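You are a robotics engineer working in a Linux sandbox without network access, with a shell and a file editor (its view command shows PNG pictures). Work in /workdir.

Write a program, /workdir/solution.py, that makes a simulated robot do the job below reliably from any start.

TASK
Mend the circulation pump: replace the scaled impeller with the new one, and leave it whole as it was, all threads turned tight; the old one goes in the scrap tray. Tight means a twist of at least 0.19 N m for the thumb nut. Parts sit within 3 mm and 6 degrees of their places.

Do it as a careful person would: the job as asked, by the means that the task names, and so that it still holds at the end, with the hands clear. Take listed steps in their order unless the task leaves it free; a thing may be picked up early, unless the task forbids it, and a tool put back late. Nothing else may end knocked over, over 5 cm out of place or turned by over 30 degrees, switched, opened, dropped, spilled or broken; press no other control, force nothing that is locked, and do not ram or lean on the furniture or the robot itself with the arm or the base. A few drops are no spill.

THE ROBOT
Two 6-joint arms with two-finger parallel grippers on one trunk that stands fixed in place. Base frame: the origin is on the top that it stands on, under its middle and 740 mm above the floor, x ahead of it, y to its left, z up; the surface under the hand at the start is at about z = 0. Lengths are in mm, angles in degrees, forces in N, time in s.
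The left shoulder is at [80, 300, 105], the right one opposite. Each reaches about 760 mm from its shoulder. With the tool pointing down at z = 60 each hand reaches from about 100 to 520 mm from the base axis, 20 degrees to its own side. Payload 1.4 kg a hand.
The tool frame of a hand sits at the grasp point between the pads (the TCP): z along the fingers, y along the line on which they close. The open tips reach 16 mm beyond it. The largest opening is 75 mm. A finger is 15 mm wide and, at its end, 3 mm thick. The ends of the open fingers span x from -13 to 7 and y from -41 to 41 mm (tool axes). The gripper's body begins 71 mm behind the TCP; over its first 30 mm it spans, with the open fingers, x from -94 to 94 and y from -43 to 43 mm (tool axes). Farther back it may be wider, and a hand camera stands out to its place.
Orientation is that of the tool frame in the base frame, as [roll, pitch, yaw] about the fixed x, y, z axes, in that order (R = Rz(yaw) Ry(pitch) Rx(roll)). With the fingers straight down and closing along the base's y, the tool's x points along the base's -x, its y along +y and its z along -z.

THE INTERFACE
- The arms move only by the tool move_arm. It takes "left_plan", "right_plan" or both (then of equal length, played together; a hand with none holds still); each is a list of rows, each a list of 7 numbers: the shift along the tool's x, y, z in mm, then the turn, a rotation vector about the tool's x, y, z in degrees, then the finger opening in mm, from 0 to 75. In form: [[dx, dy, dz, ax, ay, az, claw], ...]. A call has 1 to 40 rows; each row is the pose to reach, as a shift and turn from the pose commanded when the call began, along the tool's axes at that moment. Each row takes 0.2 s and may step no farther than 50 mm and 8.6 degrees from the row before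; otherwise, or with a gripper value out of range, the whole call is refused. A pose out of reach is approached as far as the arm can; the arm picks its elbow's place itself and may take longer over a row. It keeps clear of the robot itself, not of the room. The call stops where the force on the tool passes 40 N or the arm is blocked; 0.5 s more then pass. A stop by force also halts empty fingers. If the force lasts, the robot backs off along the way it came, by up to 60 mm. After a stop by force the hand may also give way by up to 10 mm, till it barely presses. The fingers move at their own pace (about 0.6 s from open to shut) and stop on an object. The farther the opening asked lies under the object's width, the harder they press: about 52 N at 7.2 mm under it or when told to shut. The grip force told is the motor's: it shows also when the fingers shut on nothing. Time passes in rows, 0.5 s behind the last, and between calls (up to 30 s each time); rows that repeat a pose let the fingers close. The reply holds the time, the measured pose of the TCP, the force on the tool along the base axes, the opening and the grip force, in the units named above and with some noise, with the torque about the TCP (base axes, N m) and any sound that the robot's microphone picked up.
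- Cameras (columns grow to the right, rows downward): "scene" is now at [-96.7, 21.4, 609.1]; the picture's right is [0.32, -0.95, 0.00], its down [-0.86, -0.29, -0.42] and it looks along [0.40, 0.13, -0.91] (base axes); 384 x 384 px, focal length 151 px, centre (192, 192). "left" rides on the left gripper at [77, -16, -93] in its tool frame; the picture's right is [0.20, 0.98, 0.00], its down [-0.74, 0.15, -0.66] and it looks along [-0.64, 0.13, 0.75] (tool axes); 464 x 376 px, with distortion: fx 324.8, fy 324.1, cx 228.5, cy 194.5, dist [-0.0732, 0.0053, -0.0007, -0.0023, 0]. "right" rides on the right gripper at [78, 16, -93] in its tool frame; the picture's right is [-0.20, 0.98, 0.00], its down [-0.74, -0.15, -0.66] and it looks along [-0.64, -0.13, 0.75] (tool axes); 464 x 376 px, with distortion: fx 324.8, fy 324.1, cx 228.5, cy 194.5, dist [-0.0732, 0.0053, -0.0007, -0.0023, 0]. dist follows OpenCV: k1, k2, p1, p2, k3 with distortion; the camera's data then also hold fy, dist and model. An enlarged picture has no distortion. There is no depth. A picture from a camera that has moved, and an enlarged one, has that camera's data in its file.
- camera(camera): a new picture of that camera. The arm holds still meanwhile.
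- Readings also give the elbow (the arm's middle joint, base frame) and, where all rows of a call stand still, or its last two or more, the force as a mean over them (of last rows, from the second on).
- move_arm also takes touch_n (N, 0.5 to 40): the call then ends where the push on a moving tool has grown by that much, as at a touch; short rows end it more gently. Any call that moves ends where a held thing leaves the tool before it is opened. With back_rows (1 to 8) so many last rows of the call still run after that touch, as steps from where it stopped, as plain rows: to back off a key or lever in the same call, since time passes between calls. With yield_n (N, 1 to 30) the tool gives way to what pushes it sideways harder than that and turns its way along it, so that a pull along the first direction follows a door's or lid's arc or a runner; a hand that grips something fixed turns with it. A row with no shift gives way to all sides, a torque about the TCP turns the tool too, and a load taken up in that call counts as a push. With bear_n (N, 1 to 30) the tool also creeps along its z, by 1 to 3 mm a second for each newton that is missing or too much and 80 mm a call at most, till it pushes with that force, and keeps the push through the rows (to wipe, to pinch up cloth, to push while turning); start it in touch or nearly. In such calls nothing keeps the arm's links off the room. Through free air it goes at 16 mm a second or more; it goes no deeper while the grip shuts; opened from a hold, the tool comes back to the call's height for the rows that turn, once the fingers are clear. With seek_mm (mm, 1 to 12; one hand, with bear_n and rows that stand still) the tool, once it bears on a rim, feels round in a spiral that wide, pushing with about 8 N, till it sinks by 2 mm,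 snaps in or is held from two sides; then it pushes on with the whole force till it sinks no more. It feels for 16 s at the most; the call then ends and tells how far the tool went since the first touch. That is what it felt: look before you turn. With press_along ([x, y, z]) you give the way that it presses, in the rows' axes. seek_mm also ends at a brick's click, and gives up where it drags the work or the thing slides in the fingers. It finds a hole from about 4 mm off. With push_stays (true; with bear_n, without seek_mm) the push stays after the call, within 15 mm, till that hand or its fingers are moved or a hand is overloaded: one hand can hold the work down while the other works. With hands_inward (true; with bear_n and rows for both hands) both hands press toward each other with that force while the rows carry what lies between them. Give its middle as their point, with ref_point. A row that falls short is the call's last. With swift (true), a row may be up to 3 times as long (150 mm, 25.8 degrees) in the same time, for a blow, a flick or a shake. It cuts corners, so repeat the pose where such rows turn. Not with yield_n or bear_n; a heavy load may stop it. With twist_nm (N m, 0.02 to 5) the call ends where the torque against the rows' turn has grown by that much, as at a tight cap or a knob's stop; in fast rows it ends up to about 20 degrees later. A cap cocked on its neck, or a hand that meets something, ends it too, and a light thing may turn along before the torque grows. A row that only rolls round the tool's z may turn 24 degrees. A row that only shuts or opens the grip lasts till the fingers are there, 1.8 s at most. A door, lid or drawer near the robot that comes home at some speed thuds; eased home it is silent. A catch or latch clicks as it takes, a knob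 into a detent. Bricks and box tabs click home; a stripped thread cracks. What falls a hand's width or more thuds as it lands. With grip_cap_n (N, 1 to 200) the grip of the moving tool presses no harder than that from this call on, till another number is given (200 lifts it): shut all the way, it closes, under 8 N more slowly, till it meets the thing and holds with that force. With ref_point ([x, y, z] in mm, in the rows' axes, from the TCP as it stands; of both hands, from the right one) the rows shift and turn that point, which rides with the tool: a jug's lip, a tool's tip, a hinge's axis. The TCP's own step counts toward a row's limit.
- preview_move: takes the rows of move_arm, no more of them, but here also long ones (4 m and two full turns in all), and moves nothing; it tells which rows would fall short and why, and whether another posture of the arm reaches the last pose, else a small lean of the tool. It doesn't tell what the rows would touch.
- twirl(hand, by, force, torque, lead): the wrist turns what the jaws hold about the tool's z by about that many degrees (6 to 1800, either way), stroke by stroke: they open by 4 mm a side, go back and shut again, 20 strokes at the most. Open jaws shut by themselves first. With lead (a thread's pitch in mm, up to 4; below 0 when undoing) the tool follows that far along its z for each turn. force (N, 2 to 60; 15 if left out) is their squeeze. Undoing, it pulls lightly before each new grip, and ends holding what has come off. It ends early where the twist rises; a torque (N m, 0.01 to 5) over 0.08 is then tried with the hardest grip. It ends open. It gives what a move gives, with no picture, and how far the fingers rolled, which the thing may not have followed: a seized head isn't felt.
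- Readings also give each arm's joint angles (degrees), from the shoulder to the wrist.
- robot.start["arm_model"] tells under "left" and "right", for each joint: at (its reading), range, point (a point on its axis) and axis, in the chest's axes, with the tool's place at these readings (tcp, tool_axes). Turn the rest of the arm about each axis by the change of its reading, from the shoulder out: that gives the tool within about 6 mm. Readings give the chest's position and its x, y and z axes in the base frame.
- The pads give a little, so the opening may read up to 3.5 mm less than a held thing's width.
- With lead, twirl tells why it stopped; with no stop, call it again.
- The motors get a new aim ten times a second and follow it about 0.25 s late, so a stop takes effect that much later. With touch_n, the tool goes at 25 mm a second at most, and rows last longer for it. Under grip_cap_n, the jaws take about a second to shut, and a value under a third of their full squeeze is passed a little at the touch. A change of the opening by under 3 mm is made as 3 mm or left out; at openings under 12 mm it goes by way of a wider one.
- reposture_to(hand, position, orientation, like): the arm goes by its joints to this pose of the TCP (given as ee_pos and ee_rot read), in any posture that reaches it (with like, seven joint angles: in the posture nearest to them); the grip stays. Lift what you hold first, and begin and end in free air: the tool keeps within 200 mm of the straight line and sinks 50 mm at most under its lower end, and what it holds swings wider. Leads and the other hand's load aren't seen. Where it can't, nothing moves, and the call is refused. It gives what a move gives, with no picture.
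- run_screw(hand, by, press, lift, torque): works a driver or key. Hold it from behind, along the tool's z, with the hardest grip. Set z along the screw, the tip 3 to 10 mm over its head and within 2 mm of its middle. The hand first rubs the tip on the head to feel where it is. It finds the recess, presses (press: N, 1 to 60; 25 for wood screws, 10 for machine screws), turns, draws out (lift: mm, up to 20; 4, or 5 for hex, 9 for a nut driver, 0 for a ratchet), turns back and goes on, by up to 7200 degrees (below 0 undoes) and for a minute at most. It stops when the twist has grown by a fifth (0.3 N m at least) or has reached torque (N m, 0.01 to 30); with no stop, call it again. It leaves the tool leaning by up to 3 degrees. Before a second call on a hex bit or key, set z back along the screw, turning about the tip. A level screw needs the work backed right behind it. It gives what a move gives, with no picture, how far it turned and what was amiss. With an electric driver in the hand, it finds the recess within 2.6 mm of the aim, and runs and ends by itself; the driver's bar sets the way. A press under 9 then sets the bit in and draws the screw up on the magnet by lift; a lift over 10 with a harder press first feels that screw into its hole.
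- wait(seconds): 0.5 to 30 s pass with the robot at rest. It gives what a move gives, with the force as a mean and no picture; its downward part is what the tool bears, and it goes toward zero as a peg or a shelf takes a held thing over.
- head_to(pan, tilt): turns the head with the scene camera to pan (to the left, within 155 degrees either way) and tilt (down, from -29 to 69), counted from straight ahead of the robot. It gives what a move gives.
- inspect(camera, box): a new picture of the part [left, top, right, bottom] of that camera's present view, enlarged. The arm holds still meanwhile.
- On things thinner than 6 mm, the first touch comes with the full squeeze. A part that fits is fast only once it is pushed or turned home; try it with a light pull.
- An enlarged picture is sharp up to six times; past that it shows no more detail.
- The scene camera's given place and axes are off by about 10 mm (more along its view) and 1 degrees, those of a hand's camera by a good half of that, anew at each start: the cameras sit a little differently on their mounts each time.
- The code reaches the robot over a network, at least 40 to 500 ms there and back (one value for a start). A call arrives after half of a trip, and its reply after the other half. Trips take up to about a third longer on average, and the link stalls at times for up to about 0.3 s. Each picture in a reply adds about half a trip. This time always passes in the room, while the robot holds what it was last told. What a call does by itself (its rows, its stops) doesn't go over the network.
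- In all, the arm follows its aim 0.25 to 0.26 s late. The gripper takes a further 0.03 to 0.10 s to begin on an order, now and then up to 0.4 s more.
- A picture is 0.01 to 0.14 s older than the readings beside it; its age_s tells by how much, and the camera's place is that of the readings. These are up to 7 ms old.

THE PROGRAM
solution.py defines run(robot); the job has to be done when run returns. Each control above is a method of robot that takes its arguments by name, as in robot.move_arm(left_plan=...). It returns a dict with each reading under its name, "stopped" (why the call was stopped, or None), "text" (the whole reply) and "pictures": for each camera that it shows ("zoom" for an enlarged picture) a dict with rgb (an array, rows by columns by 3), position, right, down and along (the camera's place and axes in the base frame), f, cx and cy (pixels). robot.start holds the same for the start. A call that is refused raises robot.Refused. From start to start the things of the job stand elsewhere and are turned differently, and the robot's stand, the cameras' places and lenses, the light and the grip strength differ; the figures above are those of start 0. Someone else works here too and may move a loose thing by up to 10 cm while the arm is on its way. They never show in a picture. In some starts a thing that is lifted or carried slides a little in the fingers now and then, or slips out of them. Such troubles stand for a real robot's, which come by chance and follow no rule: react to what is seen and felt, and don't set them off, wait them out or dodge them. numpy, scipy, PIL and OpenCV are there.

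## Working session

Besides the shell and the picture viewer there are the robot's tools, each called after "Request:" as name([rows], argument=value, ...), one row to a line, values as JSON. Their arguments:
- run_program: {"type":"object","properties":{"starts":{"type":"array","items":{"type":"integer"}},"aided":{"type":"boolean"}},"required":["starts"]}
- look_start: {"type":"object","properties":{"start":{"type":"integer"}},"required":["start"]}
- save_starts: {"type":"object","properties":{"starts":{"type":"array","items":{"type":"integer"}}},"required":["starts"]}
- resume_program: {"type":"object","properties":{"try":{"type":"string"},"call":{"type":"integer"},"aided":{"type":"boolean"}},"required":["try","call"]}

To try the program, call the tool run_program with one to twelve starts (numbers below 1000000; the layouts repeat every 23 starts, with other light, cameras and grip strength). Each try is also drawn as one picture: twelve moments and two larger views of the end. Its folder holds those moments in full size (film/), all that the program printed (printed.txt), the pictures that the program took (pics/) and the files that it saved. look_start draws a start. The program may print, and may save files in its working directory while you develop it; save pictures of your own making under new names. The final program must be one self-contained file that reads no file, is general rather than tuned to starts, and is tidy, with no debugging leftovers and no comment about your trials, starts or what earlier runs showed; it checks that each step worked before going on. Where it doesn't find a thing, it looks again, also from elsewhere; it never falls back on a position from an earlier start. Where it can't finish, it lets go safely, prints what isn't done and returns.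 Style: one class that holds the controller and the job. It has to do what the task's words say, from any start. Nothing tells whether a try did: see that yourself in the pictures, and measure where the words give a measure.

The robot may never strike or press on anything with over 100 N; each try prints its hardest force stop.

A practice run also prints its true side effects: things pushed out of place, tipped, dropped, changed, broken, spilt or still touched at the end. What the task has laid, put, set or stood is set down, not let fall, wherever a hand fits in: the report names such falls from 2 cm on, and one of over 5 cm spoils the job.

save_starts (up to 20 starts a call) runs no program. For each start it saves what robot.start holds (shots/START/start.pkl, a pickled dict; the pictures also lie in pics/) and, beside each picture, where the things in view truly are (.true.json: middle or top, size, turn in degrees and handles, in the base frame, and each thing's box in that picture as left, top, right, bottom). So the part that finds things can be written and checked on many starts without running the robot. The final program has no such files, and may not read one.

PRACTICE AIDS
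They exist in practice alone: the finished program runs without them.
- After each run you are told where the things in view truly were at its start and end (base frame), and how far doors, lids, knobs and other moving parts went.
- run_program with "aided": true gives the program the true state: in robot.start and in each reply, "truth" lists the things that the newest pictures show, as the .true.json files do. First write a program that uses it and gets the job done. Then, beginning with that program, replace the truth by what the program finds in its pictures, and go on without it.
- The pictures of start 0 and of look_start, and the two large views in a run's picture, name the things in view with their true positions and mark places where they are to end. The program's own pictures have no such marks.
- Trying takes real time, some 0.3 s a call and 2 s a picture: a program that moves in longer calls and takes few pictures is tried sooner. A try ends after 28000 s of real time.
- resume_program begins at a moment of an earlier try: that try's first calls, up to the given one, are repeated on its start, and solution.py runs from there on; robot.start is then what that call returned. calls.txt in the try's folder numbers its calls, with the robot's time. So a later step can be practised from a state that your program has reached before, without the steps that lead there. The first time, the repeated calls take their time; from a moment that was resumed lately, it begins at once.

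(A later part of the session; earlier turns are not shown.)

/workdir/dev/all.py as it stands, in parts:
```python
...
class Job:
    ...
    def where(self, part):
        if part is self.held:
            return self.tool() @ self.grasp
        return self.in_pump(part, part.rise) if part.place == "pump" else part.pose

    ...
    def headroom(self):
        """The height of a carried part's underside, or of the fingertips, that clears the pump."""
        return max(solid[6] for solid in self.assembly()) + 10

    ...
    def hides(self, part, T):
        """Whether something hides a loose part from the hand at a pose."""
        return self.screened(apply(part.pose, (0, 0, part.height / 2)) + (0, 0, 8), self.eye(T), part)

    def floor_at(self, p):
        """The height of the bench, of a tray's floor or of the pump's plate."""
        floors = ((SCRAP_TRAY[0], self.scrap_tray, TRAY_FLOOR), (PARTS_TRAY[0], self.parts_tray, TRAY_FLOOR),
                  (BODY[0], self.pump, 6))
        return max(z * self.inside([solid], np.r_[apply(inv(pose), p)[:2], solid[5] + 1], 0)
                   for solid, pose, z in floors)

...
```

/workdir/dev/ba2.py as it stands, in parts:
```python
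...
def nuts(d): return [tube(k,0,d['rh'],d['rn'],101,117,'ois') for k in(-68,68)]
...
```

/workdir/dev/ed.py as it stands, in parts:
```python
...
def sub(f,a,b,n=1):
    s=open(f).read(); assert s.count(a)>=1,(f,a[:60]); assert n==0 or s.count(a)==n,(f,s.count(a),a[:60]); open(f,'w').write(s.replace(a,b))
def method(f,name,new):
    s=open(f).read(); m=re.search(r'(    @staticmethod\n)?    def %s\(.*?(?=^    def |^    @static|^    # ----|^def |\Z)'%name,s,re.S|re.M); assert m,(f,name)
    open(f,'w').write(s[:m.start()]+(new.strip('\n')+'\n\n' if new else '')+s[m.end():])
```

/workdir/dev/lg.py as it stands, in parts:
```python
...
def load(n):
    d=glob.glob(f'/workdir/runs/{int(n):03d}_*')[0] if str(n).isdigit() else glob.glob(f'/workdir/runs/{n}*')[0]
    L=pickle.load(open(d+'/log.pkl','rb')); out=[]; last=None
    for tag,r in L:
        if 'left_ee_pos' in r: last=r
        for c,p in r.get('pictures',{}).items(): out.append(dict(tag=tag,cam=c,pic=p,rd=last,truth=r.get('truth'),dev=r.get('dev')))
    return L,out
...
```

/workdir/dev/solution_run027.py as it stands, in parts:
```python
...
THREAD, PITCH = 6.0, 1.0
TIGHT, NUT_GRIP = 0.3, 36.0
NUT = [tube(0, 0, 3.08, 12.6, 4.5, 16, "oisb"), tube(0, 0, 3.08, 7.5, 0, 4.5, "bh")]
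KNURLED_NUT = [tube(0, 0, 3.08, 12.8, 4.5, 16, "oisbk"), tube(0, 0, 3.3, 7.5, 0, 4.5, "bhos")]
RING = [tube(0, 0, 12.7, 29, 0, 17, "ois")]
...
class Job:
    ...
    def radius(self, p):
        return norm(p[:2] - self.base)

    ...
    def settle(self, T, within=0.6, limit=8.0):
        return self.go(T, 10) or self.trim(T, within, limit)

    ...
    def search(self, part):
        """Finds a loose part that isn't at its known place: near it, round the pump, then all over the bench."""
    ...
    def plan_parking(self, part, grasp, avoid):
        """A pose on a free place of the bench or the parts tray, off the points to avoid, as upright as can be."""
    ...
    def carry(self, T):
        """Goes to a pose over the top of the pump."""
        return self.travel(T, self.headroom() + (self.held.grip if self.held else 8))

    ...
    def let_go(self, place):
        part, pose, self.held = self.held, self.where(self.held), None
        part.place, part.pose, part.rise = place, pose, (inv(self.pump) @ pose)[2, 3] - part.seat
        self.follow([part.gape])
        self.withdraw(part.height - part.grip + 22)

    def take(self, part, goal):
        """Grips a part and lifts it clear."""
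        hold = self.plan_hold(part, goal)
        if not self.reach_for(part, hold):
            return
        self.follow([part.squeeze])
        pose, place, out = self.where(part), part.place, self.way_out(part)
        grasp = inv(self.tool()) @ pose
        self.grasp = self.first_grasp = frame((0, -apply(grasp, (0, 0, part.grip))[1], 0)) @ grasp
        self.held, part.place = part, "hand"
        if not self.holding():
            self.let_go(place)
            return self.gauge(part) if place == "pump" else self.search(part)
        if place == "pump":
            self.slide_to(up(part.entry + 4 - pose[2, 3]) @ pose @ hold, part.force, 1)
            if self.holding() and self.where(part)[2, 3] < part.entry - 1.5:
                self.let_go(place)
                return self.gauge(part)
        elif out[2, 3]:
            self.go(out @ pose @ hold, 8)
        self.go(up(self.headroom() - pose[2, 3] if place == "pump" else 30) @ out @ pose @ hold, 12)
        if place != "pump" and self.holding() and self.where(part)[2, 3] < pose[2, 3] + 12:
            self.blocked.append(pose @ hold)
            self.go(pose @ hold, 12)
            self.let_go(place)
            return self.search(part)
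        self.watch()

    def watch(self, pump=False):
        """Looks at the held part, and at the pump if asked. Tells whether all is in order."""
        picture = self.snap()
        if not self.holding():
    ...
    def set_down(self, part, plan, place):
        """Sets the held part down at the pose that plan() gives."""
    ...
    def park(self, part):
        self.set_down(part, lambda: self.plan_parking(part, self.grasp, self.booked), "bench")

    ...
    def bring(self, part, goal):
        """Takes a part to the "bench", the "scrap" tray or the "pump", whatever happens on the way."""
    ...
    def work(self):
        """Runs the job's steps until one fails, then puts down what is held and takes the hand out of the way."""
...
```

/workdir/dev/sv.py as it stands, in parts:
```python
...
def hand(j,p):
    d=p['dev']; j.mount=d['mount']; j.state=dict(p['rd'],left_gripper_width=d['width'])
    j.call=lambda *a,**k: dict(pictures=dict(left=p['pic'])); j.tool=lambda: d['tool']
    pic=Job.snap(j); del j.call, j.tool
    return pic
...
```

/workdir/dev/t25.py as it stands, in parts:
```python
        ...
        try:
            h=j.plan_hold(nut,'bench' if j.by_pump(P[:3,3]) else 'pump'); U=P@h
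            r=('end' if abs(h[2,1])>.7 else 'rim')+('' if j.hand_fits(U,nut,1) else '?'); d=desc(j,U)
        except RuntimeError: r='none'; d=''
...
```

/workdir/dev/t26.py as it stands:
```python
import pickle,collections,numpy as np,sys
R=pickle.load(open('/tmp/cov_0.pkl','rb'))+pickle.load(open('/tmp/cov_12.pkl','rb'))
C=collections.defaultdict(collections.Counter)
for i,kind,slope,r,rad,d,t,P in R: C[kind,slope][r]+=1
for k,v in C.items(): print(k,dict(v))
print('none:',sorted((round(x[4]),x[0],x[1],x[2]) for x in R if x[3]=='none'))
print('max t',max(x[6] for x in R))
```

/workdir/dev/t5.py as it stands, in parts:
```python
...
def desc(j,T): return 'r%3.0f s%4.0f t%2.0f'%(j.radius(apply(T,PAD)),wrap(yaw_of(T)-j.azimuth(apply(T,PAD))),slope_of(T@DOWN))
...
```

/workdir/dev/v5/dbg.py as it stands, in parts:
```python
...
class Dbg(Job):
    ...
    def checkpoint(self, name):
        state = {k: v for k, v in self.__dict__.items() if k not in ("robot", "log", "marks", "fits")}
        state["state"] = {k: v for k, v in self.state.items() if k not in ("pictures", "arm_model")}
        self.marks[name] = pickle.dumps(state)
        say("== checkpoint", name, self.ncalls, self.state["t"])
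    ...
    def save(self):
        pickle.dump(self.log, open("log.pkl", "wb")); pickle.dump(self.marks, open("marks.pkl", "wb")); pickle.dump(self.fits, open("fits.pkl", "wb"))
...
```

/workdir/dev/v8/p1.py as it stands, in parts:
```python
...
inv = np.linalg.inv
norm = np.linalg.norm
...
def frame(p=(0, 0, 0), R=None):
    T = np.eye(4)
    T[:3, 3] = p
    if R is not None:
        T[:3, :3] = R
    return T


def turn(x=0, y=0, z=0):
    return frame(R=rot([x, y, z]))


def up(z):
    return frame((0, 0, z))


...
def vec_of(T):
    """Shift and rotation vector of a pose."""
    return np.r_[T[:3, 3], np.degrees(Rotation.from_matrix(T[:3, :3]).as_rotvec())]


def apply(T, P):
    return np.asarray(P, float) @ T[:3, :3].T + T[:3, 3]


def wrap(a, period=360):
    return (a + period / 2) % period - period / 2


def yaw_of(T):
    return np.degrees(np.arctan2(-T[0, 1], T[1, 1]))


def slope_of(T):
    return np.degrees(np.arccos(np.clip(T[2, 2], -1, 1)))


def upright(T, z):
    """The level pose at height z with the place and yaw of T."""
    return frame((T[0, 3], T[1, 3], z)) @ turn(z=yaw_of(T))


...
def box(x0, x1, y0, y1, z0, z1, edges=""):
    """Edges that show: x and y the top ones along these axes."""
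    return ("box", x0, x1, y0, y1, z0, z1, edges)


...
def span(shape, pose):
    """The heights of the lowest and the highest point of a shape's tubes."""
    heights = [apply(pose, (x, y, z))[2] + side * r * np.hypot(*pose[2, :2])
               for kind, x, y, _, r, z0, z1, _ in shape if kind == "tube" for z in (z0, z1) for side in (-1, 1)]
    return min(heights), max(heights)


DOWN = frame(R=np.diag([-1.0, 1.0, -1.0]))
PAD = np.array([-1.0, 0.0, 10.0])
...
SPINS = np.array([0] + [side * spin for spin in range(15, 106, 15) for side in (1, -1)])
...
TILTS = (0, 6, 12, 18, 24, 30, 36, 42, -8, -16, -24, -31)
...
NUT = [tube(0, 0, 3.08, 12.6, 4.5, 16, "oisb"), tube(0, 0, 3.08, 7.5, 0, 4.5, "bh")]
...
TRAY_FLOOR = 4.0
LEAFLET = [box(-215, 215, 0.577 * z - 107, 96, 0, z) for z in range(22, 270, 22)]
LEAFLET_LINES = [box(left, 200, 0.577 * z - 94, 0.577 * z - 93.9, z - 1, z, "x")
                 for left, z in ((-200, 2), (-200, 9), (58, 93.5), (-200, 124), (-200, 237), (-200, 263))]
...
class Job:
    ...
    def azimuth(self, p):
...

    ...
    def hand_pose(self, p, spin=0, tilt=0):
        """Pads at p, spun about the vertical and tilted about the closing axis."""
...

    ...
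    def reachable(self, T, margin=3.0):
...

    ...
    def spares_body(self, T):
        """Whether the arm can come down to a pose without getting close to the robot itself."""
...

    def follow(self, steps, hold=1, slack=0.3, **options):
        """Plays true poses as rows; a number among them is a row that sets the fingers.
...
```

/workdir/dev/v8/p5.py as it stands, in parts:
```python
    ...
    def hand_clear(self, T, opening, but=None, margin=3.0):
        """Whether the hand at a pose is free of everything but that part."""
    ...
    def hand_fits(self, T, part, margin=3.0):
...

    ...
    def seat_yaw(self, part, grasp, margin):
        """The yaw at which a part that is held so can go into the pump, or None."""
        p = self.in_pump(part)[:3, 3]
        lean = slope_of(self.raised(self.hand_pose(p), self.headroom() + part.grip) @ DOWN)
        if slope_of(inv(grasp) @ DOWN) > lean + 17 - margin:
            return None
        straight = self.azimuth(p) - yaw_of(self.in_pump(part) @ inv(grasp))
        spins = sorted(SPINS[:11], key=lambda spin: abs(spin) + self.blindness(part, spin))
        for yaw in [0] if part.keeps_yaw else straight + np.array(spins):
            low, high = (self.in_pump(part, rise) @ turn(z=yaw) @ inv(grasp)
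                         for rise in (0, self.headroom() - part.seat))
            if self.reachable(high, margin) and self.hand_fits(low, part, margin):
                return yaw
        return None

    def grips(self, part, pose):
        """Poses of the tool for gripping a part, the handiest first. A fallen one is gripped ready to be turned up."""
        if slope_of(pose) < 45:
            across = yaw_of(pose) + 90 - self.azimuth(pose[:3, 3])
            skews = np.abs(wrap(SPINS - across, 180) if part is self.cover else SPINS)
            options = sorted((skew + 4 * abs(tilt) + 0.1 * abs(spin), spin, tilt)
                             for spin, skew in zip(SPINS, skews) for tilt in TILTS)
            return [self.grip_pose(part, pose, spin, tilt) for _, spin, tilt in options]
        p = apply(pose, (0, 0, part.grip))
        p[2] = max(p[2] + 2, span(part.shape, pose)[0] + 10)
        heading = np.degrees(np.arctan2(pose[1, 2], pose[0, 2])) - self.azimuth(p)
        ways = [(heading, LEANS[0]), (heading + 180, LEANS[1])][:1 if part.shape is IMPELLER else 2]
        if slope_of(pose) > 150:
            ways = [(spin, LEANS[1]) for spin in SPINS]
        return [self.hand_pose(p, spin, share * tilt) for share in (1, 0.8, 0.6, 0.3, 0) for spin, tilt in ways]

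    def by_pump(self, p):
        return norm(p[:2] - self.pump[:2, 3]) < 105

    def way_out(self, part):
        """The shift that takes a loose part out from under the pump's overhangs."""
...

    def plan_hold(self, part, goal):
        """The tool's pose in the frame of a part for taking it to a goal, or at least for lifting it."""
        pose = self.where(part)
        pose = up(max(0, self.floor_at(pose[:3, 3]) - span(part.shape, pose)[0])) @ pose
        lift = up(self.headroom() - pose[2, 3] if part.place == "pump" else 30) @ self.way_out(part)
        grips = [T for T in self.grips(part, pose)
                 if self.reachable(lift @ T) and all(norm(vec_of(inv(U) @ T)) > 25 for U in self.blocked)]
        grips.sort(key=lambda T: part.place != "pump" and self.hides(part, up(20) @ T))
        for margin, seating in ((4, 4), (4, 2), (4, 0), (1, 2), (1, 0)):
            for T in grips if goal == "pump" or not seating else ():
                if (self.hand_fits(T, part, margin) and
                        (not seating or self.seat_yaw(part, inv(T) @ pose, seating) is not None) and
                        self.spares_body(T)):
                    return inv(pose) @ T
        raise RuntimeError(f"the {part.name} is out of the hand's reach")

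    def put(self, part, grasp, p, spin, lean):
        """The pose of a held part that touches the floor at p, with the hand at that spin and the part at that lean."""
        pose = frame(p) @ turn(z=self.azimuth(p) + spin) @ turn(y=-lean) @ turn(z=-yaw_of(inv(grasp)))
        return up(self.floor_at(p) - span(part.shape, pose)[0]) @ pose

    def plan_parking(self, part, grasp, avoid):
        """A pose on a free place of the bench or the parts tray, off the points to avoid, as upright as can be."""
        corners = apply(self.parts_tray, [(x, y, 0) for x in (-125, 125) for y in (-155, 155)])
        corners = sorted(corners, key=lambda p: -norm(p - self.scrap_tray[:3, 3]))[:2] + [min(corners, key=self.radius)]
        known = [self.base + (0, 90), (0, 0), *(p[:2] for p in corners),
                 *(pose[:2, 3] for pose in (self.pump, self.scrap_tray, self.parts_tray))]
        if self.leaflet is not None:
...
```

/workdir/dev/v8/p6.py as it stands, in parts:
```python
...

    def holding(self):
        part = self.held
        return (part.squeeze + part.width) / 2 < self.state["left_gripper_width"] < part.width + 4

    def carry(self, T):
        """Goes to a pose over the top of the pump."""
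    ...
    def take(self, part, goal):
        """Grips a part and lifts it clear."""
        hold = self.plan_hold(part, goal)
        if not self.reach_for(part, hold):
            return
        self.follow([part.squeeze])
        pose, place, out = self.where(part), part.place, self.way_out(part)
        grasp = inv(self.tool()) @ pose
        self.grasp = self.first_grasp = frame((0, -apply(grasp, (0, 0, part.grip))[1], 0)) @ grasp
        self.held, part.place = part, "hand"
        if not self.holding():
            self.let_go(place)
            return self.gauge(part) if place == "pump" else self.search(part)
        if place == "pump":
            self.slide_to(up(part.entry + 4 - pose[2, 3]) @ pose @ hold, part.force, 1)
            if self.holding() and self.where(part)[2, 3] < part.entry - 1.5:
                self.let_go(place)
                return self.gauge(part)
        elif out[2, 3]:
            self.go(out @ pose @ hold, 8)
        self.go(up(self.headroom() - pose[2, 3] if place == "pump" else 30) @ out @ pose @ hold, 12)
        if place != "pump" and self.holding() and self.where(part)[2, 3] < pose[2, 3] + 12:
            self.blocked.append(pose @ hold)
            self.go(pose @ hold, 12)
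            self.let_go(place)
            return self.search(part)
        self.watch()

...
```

```bash
cd /workdir/dev; python - <<'E'
from ed import *
sub('p1.py','''LEAFLET = [box(-215, 215, 0.577 * z - 107, 96, 0, z) for z in range(22, 270, 22)]
''','''LEAFLET_STEPS = (0, 5, 10, 16, 22, 33, *range(44, 270, 22))
LEAFLET = [box(-215, 215, 0.577 * low - 94.3, 96, 0, high) for low, high in zip(LEAFLET_STEPS, LEAFLET_STEPS[1:])]
''')
sub('p1.py','''DOWN = frame(R=np.diag''','''def askew(grasp):
    """Whether the fingers aren't square to the axis of a part that they hold so."""
    return abs(grasp[1, 2]) > 0.25


DOWN = frame(R=np.diag''')
sub('p1.py','''def upright(T, z):''','''def heading_of(T):
    """The way that a pose leans."""
    return np.degrees(np.arctan2(T[1, 2], T[0, 2]))


def upright(T, z):''')
sub('p5.py','''        if slope_of(inv(grasp) @ DOWN) > lean + 17 - margin:''','''        if askew(grasp) or slope_of(inv(grasp) @ DOWN) > lean + 17 - margin:''')
sub('p5.py','''        heading = np.degrees(np.arctan2(pose[1, 2], pose[0, 2])) - self.azimuth(p)
''','''        heading = heading_of(pose) - self.azimuth(p)
''')
sub('p5.py','''    def by_pump(self, p):''','''    def makeshift_grips(self, part, pose):
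        """Poses of the tool for getting a tipped nut away from a wall: by its ends, or else any way round."""
        if part.shape is not NUT or slope_of(pose) < 10:
            return []
        p = apply(pose, (0, 0, part.height / 2))
        p[2] = max(p[2] + 2, span(part.shape, pose)[0] + 10)
        spins = sorted(SPINS, key=lambda spin: abs(wrap(self.azimuth(p) + spin - heading_of(pose), 90)))
        return [self.hand_pose(p, spin, tilt) for spin in spins for tilt in sorted(TILTS, key=abs)]

    def by_pump(self, p):''')
method('p5.py','plan_hold','''
    def plan_hold(self, part, goal):
        """The tool's pose in the frame of a part for taking it to a goal, or at least for lifting it.

        Where nothing is sure to fit, it takes the grip that leaves the least of the fingers' way down in doubt.
        """
        pose = self.where(part)
        pose = up(max(0, self.floor_at(pose[:3, 3]) - span(part.shape, pose)[0])) @ pose
        lift = up(self.headroom() - pose[2, 3] if part.place == "pump" else 30) @ self.way_out(part)
        grips = []
        for kind in (self.grips, self.makeshift_grips):
            usable = [T for T in kind(part, pose)
                      if self.reachable(lift @ T) and all(norm(vec_of(inv(U) @ T)) > 25 for U in self.blocked)]
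            grips += sorted(usable, key=lambda T: part.place != "pump" and self.hides(part, up(20) @ T))
        demands = [(4, 4, 0), (4, 2, 0), (4, 0, 0), (1, 2, 0), *((1, 0, doubt) for doubt in range(0, 25, 6))]
        for margin, seating, doubt in demands:
            for T in grips if goal == "pump" or not seating else ():
                if (self.hand_fits(up(doubt) @ T, part, margin) and
                        (not seating or self.seat_yaw(part, inv(T) @ pose, seating) is not None) and
                        self.spares_body(T)):
                    return inv(pose) @ T
        raise RuntimeError(f"the {part.name} is out of the hand's reach")
''')
method('p5.py','put','''
    def put(self, part, grasp, p, spin, lean):
        """The pose of a held part that touches the floor at p, with the hand at that spin and the part at that lean.

        One that is held askew is put down as it hangs from an upright hand.
        """
        pose = frame(p) @ turn(z=self.azimuth(p) + spin) @ turn(y=-lean) @ turn(z=-yaw_of(inv(grasp)))
        if askew(grasp):
            pose = self.hand_pose(p, spin) @ grasp
        return up(self.floor_at(p) - span(part.shape, pose)[0]) @ pose
''')
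method('p6.py','holding','''
    def holding(self):
        width = self.held.width
        return min(self.opening + 3.4, (self.opening + width) / 2) < self.state["left_gripper_width"] < width + 4
''')
sub('p6.py','''        self.follow([part.squeeze])
        pose, place, out''','''        self.follow([part.height / 2 if askew(inv(hold)) else part.squeeze])
        pose, place, out''')
E
python - <<'E'
s=open('/workdir/dev/t25.py').read()
s=s.replace("""r=('end' if abs(h[2,1])>.7 else 'rim')+('' if j.hand_fits(U,nut,1) else '?'); d=desc(j,U)""","""r=('end' if abs(h[2,1])>.9 else 'skew' if askew(inv(h)) else 'rim')+('' if j.hand_fits(U,nut,1) else '?'); d=desc(j,U)
            j.leaflet=true; keepL=list(LEAFLET); LEAFLET[:]=[box(-215,215,.577*z-94,96,0,z+1) for z in range(0,264,2)]
            ov=next((k for k in range(0,40,2) if j.hand_clear(up(k)@U,40,nut,-1)),40); LEAFLET[:]=keepL; d+=' ov%d'%ov; r+='!' if ov>3 else ''""")
open('/workdir/dev/t25.py','w').write(s)
E
export OMP_NUM_THREADS=1; (time python t25.py 0 12) 2>&1 | tail -5 & python t25.py 12 23 2>&1 | tail -5; wait; python t26.py
```

```text
real	6m1.286s
user	5m58.514s
sys	0m0.084s
('free', 90) {'end': 1, 'rim': 22}
('free', 180) {'rim': 23}
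('free', 0) {'rim': 23}
('free', 22) {'rim': 21, 'skew': 2}
('scrap', 90) {'end': 20, 'end?': 2, 'skew': 1}
('scrap', 180) {'rim?!': 1, 'rim': 21, 'rim?': 1}
('scrap', 0) {'rim': 22, 'rim?': 1}
('scrap', 22) {'skew': 10, 'rim': 10, 'rim?!': 3}
('tray', 90) {'end': 23}
('tray', 180) {'rim': 16, 'rim?': 1, 'rim?!': 6}
('tray', 0) {'rim': 19, 'rim?!': 3, 'rim?': 1}
('tray', 22) {'skew': 10, 'rim': 11, 'rim?!': 2}
('plate', 90) {'rim': 12, 'end': 9, 'skew': 2}
('plate', 180) {'rim': 20, 'rim?!': 3}
('plate', 0) {'rim': 21, 'rim?!': 1, 'none': 1}
('plate', 22) {'rim': 14, 'skew': 9}
('leaf', 90) {'skew?!': 3, 'skew': 1, 'end?': 5, 'end': 9, 'end?!': 1}
('leaf', 180) {'rim?': 6, 'rim': 13}
('leaf', 0) {'rim?': 13, 'rim': 4, 'rim!': 1, 'rim?!': 1}
('leaf', 22) {'rim': 7, 'skew': 6, 'rim?!': 3, 'skew?': 2, 'rim?': 1}
none: [(260, 17, 'plate', 0)]
max t 5.6355555057525635
```

```bash
cd /workdir/dev; cmp ../solution.py solution_run027.py && echo "solution.py unchanged"; diff v8/p5.py p5.py | head -70; python - <<'E'
import pickle
R=pickle.load(open('/tmp/cov_0.pkl','rb'))+pickle.load(open('/tmp/cov_12.pkl','rb'))
for x in R:
    if '!' in x[3] or x[3]=='none' or (x[1]=='free' and x[3]!='rim'): print(x[0],x[1],x[2],x[3],round(x[4]),x[5])
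E
```

```text
solution.py unchanged
30c30
<         if slope_of(inv(grasp) @ DOWN) > lean + 17 - margin:
---
>         if askew(grasp) or slope_of(inv(grasp) @ DOWN) > lean + 17 - margin:
51c51
<         heading = np.degrees(np.arctan2(pose[1, 2], pose[0, 2])) - self.azimuth(p)
---
>         heading = heading_of(pose) - self.azimuth(p)
56a57,65
>     def makeshift_grips(self, part, pose):
>         """Poses of the tool for getting a tipped nut away from a wall: by its ends, or else any way round."""
>         if part.shape is not NUT or slope_of(pose) < 10:
>             return []
>         p = apply(pose, (0, 0, part.height / 2))
>         p[2] = max(p[2] + 2, span(part.shape, pose)[0] + 10)
>         spins = sorted(SPINS, key=lambda spin: abs(wrap(self.azimuth(p) + spin - heading_of(pose), 90)))
>         return [self.hand_pose(p, spin, tilt) for spin in spins for tilt in sorted(TILTS, key=abs)]
> 
72c81,84
<         """The tool's pose in the frame of a part for taking it to a goal, or at least for lifting it."""
---
>         """The tool's pose in the frame of a part for taking it to a goal, or at least for lifting it.
> 
>         Where nothing is sure to fit, it takes the grip that leaves the least of the fingers' way down in doubt.
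>         """
76,79c88,94
<         grips = [T for T in self.grips(part, pose)
<                  if self.reachable(lift @ T) and all(norm(vec_of(inv(U) @ T)) > 25 for U in self.blocked)]
<         grips.sort(key=lambda T: part.place != "pump" and self.hides(part, up(20) @ T))
<         for margin, seating in ((4, 4), (4, 2), (4, 0), (1, 2), (1, 0)):
---
>         grips = []
>         for kind in (self.grips, self.makeshift_grips):
>             usable = [T for T in kind(part, pose)
>                       if self.reachable(lift @ T) and all(norm(vec_of(inv(U) @ T)) > 25 for U in self.blocked)]
>             grips += sorted(usable, key=lambda T: part.place != "pump" and self.hides(part, up(20) @ T))
>         demands = [(4, 4, 0), (4, 2, 0), (4, 0, 0), (1, 2, 0), *((1, 0, doubt) for doubt in range(0, 25, 6))]
>         for margin, seating, doubt in demands:
81c96
<                 if (self.hand_fits(T, part, margin) and
---
>                 if (self.hand_fits(up(doubt) @ T, part, margin) and
88c103,106
<         """The pose of a held part that touches the floor at p, with the hand at that spin and the part at that lean."""
---
>         """The pose of a held part that touches the floor at p, with the hand at that spin and the part at that lean.
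> 
>         One that is held askew is put down as it hangs from an upright hand.
>         """
89a108,109
>         if askew(grasp):
>             pose = self.hand_pose(p, spin) @ grasp
0 free 90 end 183 r186 s -15 t 0 ov0
0 scrap 180 rim?! 319 r319 s -30 t 6 ov12
1 leaf 90 skew?! 502 r503 s -45 t30 ov8
5 leaf 0 rim! 457 r457 s  15 t30 ov4
6 leaf 90 skew?! 518 r518 s 105 t24 ov16
6 leaf 0 rim?! 534 r534 s -45 t24 ov8
6 leaf 22 rim?! 524 r521 s  29 t33 ov6
6 scrap 22 rim?! 353 r356 s  58 t18 ov4
6 tray 180 rim?! 428 r428 s-105 t25 ov4
6 tray 0 rim?! 586 r586 s -45 t42 ov6
6 plate 0 rim?! 458 r458 s -45 t 6 ov4
7 leaf 22 rim?! 323 r320 s  74 t21 ov10
8 plate 180 rim?! 271 r271 s  45 t42 ov6
9 plate 180 rim?! 378 r378 s  90 t34 ov6
10 free 22 skew 389 r386 s -75 t31 ov0
11 leaf 90 end?! 522 r525 s -45 t30 ov6
11 tray 180 rim?! 407 r407 s  30 t42 ov4
13 leaf 90 skew?! 534 r536 s -45 t30 ov4
13 leaf 22 rim?! 583 r579 s  -1 t34 ov6
13 tray 180 rim?! 421 r421 s -90 t42 ov12
13 tray 0 rim?! 408 r408 s  60 t 8 ov4
14 tray 180 rim?! 484 r484 s  45 t34 ov4
14 tray 22 rim?! 480 r483 s   1 t21 ov6
15 free 22 skew 469 r472 s  90 t18 ov0
15 scrap 22 rim?! 530 r527 s -43 t22 ov4
17 plate 0 none 260 
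18 scrap 22 rim?! 305 r302 s 106 t23 ov4
20 tray 180 rim?! 432 r432 s-105 t25 ov4
21 tray 180 rim?! 394 r394 s -90 t42 ov6
21 tray 0 rim?! 578 r578 s   0 t30 ov12
21 tray 22 rim?! 560 r559 s   1 t31 ov6
22 plate 180 rim?! 274 r274 s   0 t42 ov6
```

```bash
cd /workdir/dev; python - <<'E'
from ed import *
sub('p6.py','''        self.follow([part.height / 2 if askew(inv(hold)) else part.squeeze])
''','''        self.follow([ASKEW_SQUEEZE if askew(inv(hold)) else part.squeeze])
''')
sub('p1.py','''TIGHT, NUT_GRIP = 0.3, 36.0
''','''TIGHT, NUT_GRIP = 0.3, 36.0
ASKEW_SQUEEZE = 8.0
''')
sub('p6.py','''            return self.search(part)
        self.watch()

''','''            return self.search(part)
        self.watch()
        if askew(inv(hold)):
            self.empty_hand()

''')
sub('p6.py','''        """Grips a part and lifts it clear."""''','''        """Grips a part and lifts it clear. One that can only be gripped askew is put down again in a free place."""''')
E
cat > e16.py <<'E'
# recovery practice: lay a nut against walls, then let the normal recovery run
class Wall(Dbg):
    placing = False
    def empty_hand(self):
        if not self.placing: super().empty_hand()
    def true_pose(self, n):
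        t = self.truth[n]; return frame([*t["centre"][:2], 0]) @ turn(z=t["yaw"])
    def target(self, kind, rng):
        if kind == "leaf": W = [(self.true_pose("leaflet"), 190, -94, 8.5)]
        else:
            P, hx, hy, d = dict(scrap=(self.true_pose("scrap tray"), 70, 70, 13), tray=(self.true_pose("parts tray"), 125, 155, 13), plate=(self.pump, 84.4, 54.5, 11))[kind]
            W = [(P @ turn(z=90 * k), (hx, hy)[k % 2] - 10, -(hy, hx)[k % 2], d) for k in range(4)]
        nut = self.held
        for _ in range(200):
            P, a, y, d = W[rng.integers(len(W))]; x = rng.uniform(-a, a)
            c, far = apply(P, (x, y - d + 2, 14.6)), apply(P, (x, y - d - 14, 14.6))
            if not 215 < self.radius(c) < 535 or norm(c[:2] - self.pump[:2, 3]) > 300 or c[0] < 120 or norm(c[:2]) < 190: continue
            if kind != "plate" and apply(inv(P), self.pump[:3, 3])[1] > y: continue
            spin = wrap(yaw_of(P) + 90 - self.azimuth(c), 180)
            for tilt in (30, 36, 42) if kind == "leaf" else (0, 12, 24, -16, 36, -31):
                T, U = self.hand_pose(c, spin, tilt), self.hand_pose(far, spin, tilt)
                if self.hand_fits(up(12) @ T, nut, 1) and self.hand_fits(U, nut, 3) and self.reachable(up(40) @ U) and self.spares_body(U): return T, U
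        return None
    def lay(self, nut, kind, rng):
        global TILTS
        self.placing = True; self.blocked = []
        keep = TILTS
        try:
            for _ in range(4):
                if 70 < slope_of(nut.pose) < 110: break
                TILTS = (-31, -24)
                self.take(nut, "bench"); TILTS = keep
                if self.held is None: continue
                p = self.plan_parking(nut, self.grasp, [])[:3, 3] * [1, 1, 0]
                self.set_down(nut, lambda: self.put(nut, self.grasp, p, 0, 66), "bench")
                if self.held is not None: self.park(nut)
            self.grips = lambda *a: []
            self.makeshift_grips = lambda part, pose: [T for T in Job.makeshift_grips(self, part, pose) if abs((inv(pose) @ T)[2, 1]) > 0.95]
            for _ in range(4):
                if self.held is None: self.take(nut, "bench")
        finally:
            TILTS = keep; self.placing = False
            self.__dict__.pop("grips", None); self.__dict__.pop("makeshift_grips", None)
        if self.held is None: return False
        found = self.target(kind, rng)
        if found is None:
            say("NO TARGET", kind); self.empty_hand(); return False
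        T, U = found
        self.carry(up(40) @ U); self.settle(up(1) @ U, 1); self.settle(T, 1, 3)
        self.let_go("bench"); nut.steady = 0.05
        nut.pose = upright(nut.pose, 0); say("LAID", kind, self.ncalls, self.err(nut))
        self.search(nut)
        say("LANDED", kind, self.err(nut), "r", round(self.radius(nut.pose[:3, 3])), "slope", round(slope_of(nut.pose)))
        return True
    def plan_hold(self, part, goal):
        h = super().plan_hold(part, goal)
        if part.place != "pump":
            T = self.where(part) @ h
            say("   HOLD", "skew %.2f" % abs(h[2, 1]), "spin %.0f tilt %.0f" % (wrap(yaw_of(T) - self.azimuth(T[:3, 3])), slope_of(T @ DOWN)), "fits", self.hand_fits(T, part, 1))
        return h
    def steps(self):
        rng = np.random.default_rng(int(abs(self.robot.start["left_ee_pos"][0]) * 100))
        nut = self.nuts[rng.integers(2)]
        def rounds():
            for k, kind in enumerate(["leaf", *rng.permutation(["scrap", "tray", "plate"])]):
                self.checkpoint("d%d" % k)
                if not self.lay(nut, kind, rng): continue
                self.checkpoint("r%d" % k); n = self.ncalls
                for _ in range(6):
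                    nut.place = "astray"; self.bring(nut, "bench")
                    if slope_of(nut.pose) < 8 and not self.by_pump(nut.pose[:3, 3]): break
                say("RECOVERED", kind, self.ncalls - n, "calls", self.err(nut), "slope", round(slope_of(nut.pose)))
        yield "survey", self.survey
        yield "nut", partial(self.remove, nut)
        yield "walls", rounds
def run(robot):
    j=Wall(robot)
    try: j.work()
    except Exception:
        import traceback; say(traceback.format_exc()); print('CRASH',traceback.format_exc()[-300:])
    finally: j.save()
E
python build.py p1+p2+p3+p4+p5+p6+p7+dbg+e16; python -c "import ast;ast.parse(open('../solution.py').read())"
```

```text
(no output)
```

Request:
run_program(starts=[4,7,16,3,10,19,5,8], aided=true)

```text
start 4: the program ran to its end; ended at 1047 s after 656 calls; force stops 0; side effects: none; picture: runs/028_start4/film.png
truly, at the start (base frame, mm): pump motor middle [297.0, 275.0, 57.0], turned -136.0 degrees; new impeller middle [450.0, 411.0, 18.0], turned -133.0 degrees; pump cover middle [293.0, 278.0, 105.0], turned -136.0 degrees; thumb nut middle [342.0, 325.0, 109.0], turned -136.0 degrees; thumb nut middle [244.0, 231.0, 109.0], turned -136.0 degrees; scrap top [183.0, 67.0, 4.0], turned -44.0 degrees; parts tray middle [556.0, 393.0, 6.0], turned -133.0 degrees; scrap tray middle [183.0, 67.0, 13.0], turned -44.0 degrees; leaflet middle [520.0, -25.0, 133.0], turned -135.0 degrees
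truly, at the end (base frame, mm): pump motor middle [297.0, 274.0, 57.0], turned -136.0 degrees; new impeller middle [450.0, 411.0, 18.0], turned -133.0 degrees; pump cover middle [293.0, 277.0, 105.0], turned -136.0 degrees; thumb nut middle [342.0, 325.0, 109.0], turned -136.0 degrees; thumb nut middle [315.0, 473.0, 8.0], turned 129.0 degrees; scrap top [183.0, 67.0, 4.0], turned -44.0 degrees; leaflet middle [520.0, -26.0, 133.0], turned -135.0 degrees; parts tray middle [556.0, 393.0, 6.0], turned -133.0 degrees; scrap tray middle [183.0, 67.0, 13.0], turned -44.0 degrees
Stopped: the thumb nut is out of the hand's reach. Not done: walls.

start 7: the program ran to its end; ended at 804 s after 500 calls; force stops 1, the hardest at 43 N; side effects: none; picture: runs/028_start7/film.png
truly, at the start (base frame, mm): pump motor middle [287.0, 265.0, 57.0], turned -73.0 degrees; new impeller middle [123.0, 503.0, 18.0], turned -84.0 degrees; pump cover middle [282.0, 264.0, 105.0], turned -74.0 degrees; thumb nut middle [263.0, 329.0, 109.0], turned -75.0 degrees; thumb nut middle [302.0, 199.0, 109.0], turned -73.0 degrees; scrap top [220.0, 69.0, 4.0], turned -90.0 degrees; leaflet middle [485.0, 300.0, 133.0], turned -90.0 degrees; scrap tray middle [220.0, 69.0, 13.0], turned -90.0 degrees; parts tray middle [206.0, 573.0, 6.0], turned -84.0 degrees
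truly, at the end (base frame, mm): pump motor middle [287.0, 265.0, 57.0], turned -74.0 degrees; new impeller middle [123.0, 502.0, 18.0], turned -84.0 degrees; pump cover middle [282.0, 264.0, 105.0], turned -74.0 degrees; thumb nut middle [263.0, 329.0, 109.0], turned -75.0 degrees; thumb nut middle [281.0, 523.0, 12.0], turned -175.0 degrees; scrap top [220.0, 69.0, 4.0], turned -90.0 degrees; parts tray middle [207.0, 571.0, 6.0], turned -84.0 degrees; leaflet middle [485.0, 300.0, 133.0], turned -90.0 degrees; scrap tray middle [220.0, 69.0, 13.0], turned -90.0 degrees
Stopped: the thumb nut is out of the hand's reach. Not done: walls.

start 16: the program ran to its end; ended at 587 s after 415 calls; force stops 1, the hardest at 52 N; side effects: none; picture: runs/028_start16/film.png
truly, at the start (base frame, mm): pump motor middle [220.0, 407.0, 57.0], turned -79.0 degrees; new impeller middle [113.0, 622.0, 18.0], turned -89.0 degrees; pump cover middle [216.0, 406.0, 105.0], turned -79.0 degrees; thumb nut middle [228.0, 339.0, 109.0], turned -79.0 degrees; scrap top [218.0, 144.0, 4.0], turned -101.0 degrees; parts tray middle [201.0, 684.0, 6.0], turned -89.0 degrees; leaflet middle [485.0, 350.0, 133.0], turned -90.0 degrees
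truly, at the end (base frame, mm): pump motor middle [221.0, 407.0, 57.0], turned -79.0 degrees; new impeller middle [126.0, 654.0, 18.0], turned -89.0 degrees; pump cover middle [216.0, 406.0, 105.0], turned -79.0 degrees; thumb nut middle [109.0, 294.0, 8.0], turned -159.0 degrees; scrap top [218.0, 144.0, 4.0], turned -101.0 degrees; parts tray middle [215.0, 717.0, 6.0], turned -89.0 degrees; leaflet middle [489.0, 351.0, 133.0], turned -89.0 degrees; scrap tray middle [218.0, 144.0, 13.0], turned -101.0 degrees
Stopped: the thumb nut is out of the hand's reach. Not done: walls.

start 3: the program ran to its end; ended at 366 s after 243 calls; force stops 0; side effects: none; picture: runs/028_start3/film.png
truly, at the start (base frame, mm): pump motor middle [387.0, 246.0, 57.0], turned 167.0 degrees; new impeller middle [478.0, 432.0, 18.0], turned -135.0 degrees; pump cover middle [389.0, 251.0, 105.0], turned 167.0 degrees; thumb nut middle [455.0, 236.0, 109.0], turned 167.0 degrees; thumb nut middle [322.0, 267.0, 109.0], turned 167.0 degrees; scrap top [192.0, 21.0, 4.0], turned -137.0 degrees; scrap tray middle [192.0, 21.0, 13.0], turned -137.0 degrees; leaflet middle [555.0, 11.0, 133.0], turned -135.0 degrees
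truly, at the end (base frame, mm): pump motor middle [387.0, 246.0, 57.0], turned 167.0 degrees; new impeller middle [478.0, 432.0, 18.0], turned -135.0 degrees; pump cover middle [388.0, 251.0, 105.0], turned 167.0 degrees; thumb nut middle [455.0, 236.0, 109.0], turned 167.0 degrees; thumb nut middle [332.0, 410.0, 8.0], turned 150.0 degrees; scrap top [192.0, 21.0, 4.0], turned -137.0 degrees; scrap tray middle [192.0, 21.0, 13.0], turned -137.0 degrees; leaflet middle [555.0, 11.0, 133.0], turned -135.0 degrees; parts tray middle [584.0, 412.0, 6.0], turned -135.0 degrees
Stopped: the thumb nut is out of the hand's reach. Not done: walls.

start 10: the program ran to its end; ended at 678 s after 454 calls; force stops 0; side effects: none; picture: runs/028_start10/film.png
truly, at the start (base frame, mm): pump motor middle [347.0, 271.0, 57.0], turned -144.0 degrees; new impeller middle [477.0, 453.0, 18.0], turned -125.0 degrees; guide ring middle [344.0, 275.0, 88.0], turned -144.0 degrees; pump cover middle [344.0, 275.0, 105.0], turned -144.0 degrees; thumb nut middle [399.0, 315.0, 109.0], turned -144.0 degrees; thumb nut middle [289.0, 235.0, 109.0], turned -144.0 degrees; scaled impeller middle [344.0, 275.0, 82.0], turned -144.0 degrees; scrap top [222.0, 39.0, 4.0], turned -132.0 degrees; parts tray middle [585.0, 451.0, 6.0], turned -125.0 degrees; leaflet middle [555.0, 11.0, 133.0], turned -135.0 degrees; scrap tray middle [222.0, 39.0, 13.0], turned -132.0 degrees
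truly, at the end (base frame, mm): pump motor middle [347.0, 271.0, 57.0], turned -144.0 degrees; new impeller middle [477.0, 453.0, 18.0], turned -125.0 degrees; pump cover middle [344.0, 275.0, 105.0], turned -144.0 degrees; thumb nut middle [321.0, 457.0, 8.0], turned -148.0 degrees; scrap top [222.0, 39.0, 4.0], turned -132.0 degrees; scrap tray middle [222.0, 39.0, 13.0], turned -132.0 degrees; leaflet middle [555.0, 11.0, 133.0], turned -135.0 degrees; parts tray middle [585.0, 451.0, 6.0], turned -125.0 degrees
Stopped: the thumb nut is out of the hand's reach. Not done: walls.

start 19: the program ran to its end; ended at 710 s after 470 calls; force stops 0; side effects: none; picture: runs/028_start19/film.png
truly, at the start (base frame, mm): pump motor middle [349.0, 249.0, 57.0], turned -136.0 degrees; new impeller middle [479.0, 458.0, 18.0], turned -136.0 degrees; guide ring middle [345.0, 253.0, 88.0], turned -136.0 degrees; pump cover middle [345.0, 253.0, 105.0], turned -136.0 degrees; thumb nut middle [394.0, 300.0, 109.0], turned -136.0 degrees; thumb nut middle [297.0, 205.0, 109.0], turned -136.0 degrees; scaled impeller middle [345.0, 253.0, 82.0], turned -136.0 degrees; scrap top [202.0, 36.0, 4.0], turned -142.0 degrees; parts tray middle [584.0, 435.0, 6.0], turned -136.0 degrees; leaflet middle [555.0, 11.0, 133.0], turned -135.0 degrees; scrap tray middle [202.0, 36.0, 13.0], turned -142.0 degrees
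truly, at the end (base frame, mm): pump motor middle [349.0, 249.0, 57.0], turned -136.0 degrees; new impeller middle [479.0, 458.0, 18.0], turned -136.0 degrees; pump cover middle [345.0, 253.0, 105.0], turned -136.0 degrees; thumb nut middle [341.0, 415.0, 8.0], turned -144.0 degrees; thumb nut middle [297.0, 206.0, 109.0], turned -136.0 degrees; scrap top [202.0, 36.0, 4.0], turned -142.0 degrees; scrap tray middle [202.0, 36.0, 13.0], turned -142.0 degrees; leaflet middle [556.0, 9.0, 133.0], turned -135.0 degrees; parts tray middle [584.0, 435.0, 6.0], turned -136.0 degrees
Stopped: the thumb nut is out of the hand's reach. Not done: walls.

start 5: the program ran to its end; ended at 1191 s after 874 calls; force stops 1, the hardest at 52 N; side effects: none; picture: runs/028_start5/film.png
truly, at the start (base frame, mm): pump motor middle [331.0, 176.0, 57.0], turned -166.0 degrees; new impeller middle [468.0, 423.0, 18.0], turned -134.0 degrees; pump cover middle [330.0, 181.0, 105.0], turned -166.0 degrees; thumb nut middle [396.0, 197.0, 109.0], turned -166.0 degrees; thumb nut middle [264.0, 164.0, 109.0], turned -166.0 degrees; scrap top [166.0, -19.0, 4.0], turned -131.0 degrees; parts tray middle [575.0, 402.0, 6.0], turned -134.0 degrees; leaflet middle [520.0, -25.0, 133.0], turned -135.0 degrees; scrap tray middle [166.0, -19.0, 13.0], turned -131.0 degrees
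truly, at the end (base frame, mm): pump motor middle [331.0, 176.0, 57.0], turned -166.0 degrees; new impeller middle [519.0, 432.0, 18.0], turned -130.0 degrees; pump cover middle [330.0, 181.0, 105.0], turned -166.0 degrees; thumb nut middle [331.0, 388.0, 8.0], turned -123.0 degrees; thumb nut middle [264.0, 164.0, 109.0], turned -166.0 degrees; scrap top [166.0, -19.0, 4.0], turned -131.0 degrees; leaflet middle [520.0, -25.0, 133.0], turned -135.0 degrees; scrap tray middle [166.0, -19.0, 13.0], turned -131.0 degrees

start 8: the program ran to its end; ended at 677 s after 401 calls; force stops 0; side effects: none; picture: runs/028_start8/film.png
truly, at the start (base frame, mm): pump motor middle [298.0, 202.0, 57.0], turned -161.0 degrees; new impeller middle [455.0, 422.0, 18.0], turned -128.0 degrees; pump cover middle [297.0, 206.0, 105.0], turned -161.0 degrees; thumb nut middle [361.0, 228.0, 109.0], turned -161.0 degrees; thumb nut middle [232.0, 184.0, 109.0], turned -161.0 degrees; scrap top [179.0, 4.0, 4.0], turned -141.0 degrees; parts tray middle [563.0, 414.0, 6.0], turned -128.0 degrees; leaflet middle [520.0, -25.0, 133.0], turned -135.0 degrees; scrap tray middle [179.0, 4.0, 13.0], turned -141.0 degrees
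truly, at the end (base frame, mm): pump motor middle [298.0, 202.0, 57.0], turned -161.0 degrees; new impeller middle [455.0, 422.0, 18.0], turned -128.0 degrees; pump cover middle [297.0, 206.0, 105.0], turned -161.0 degrees; thumb nut middle [364.0, 355.0, 8.0], turned 141.0 degrees; thumb nut middle [232.0, 184.0, 109.0], turned -161.0 degrees; scrap top [179.0, 4.0, 4.0], turned -141.0 degrees; leaflet middle [520.0, -25.0, 133.0], turned -135.0 degrees; scrap tray middle [179.0, 4.0, 13.0], turned -141.0 degrees; parts tray middle [563.0, 414.0, 6.0], turned -128.0 degrees
Stopped: the thumb nut is out of the hand's reach. Not done: walls.
```

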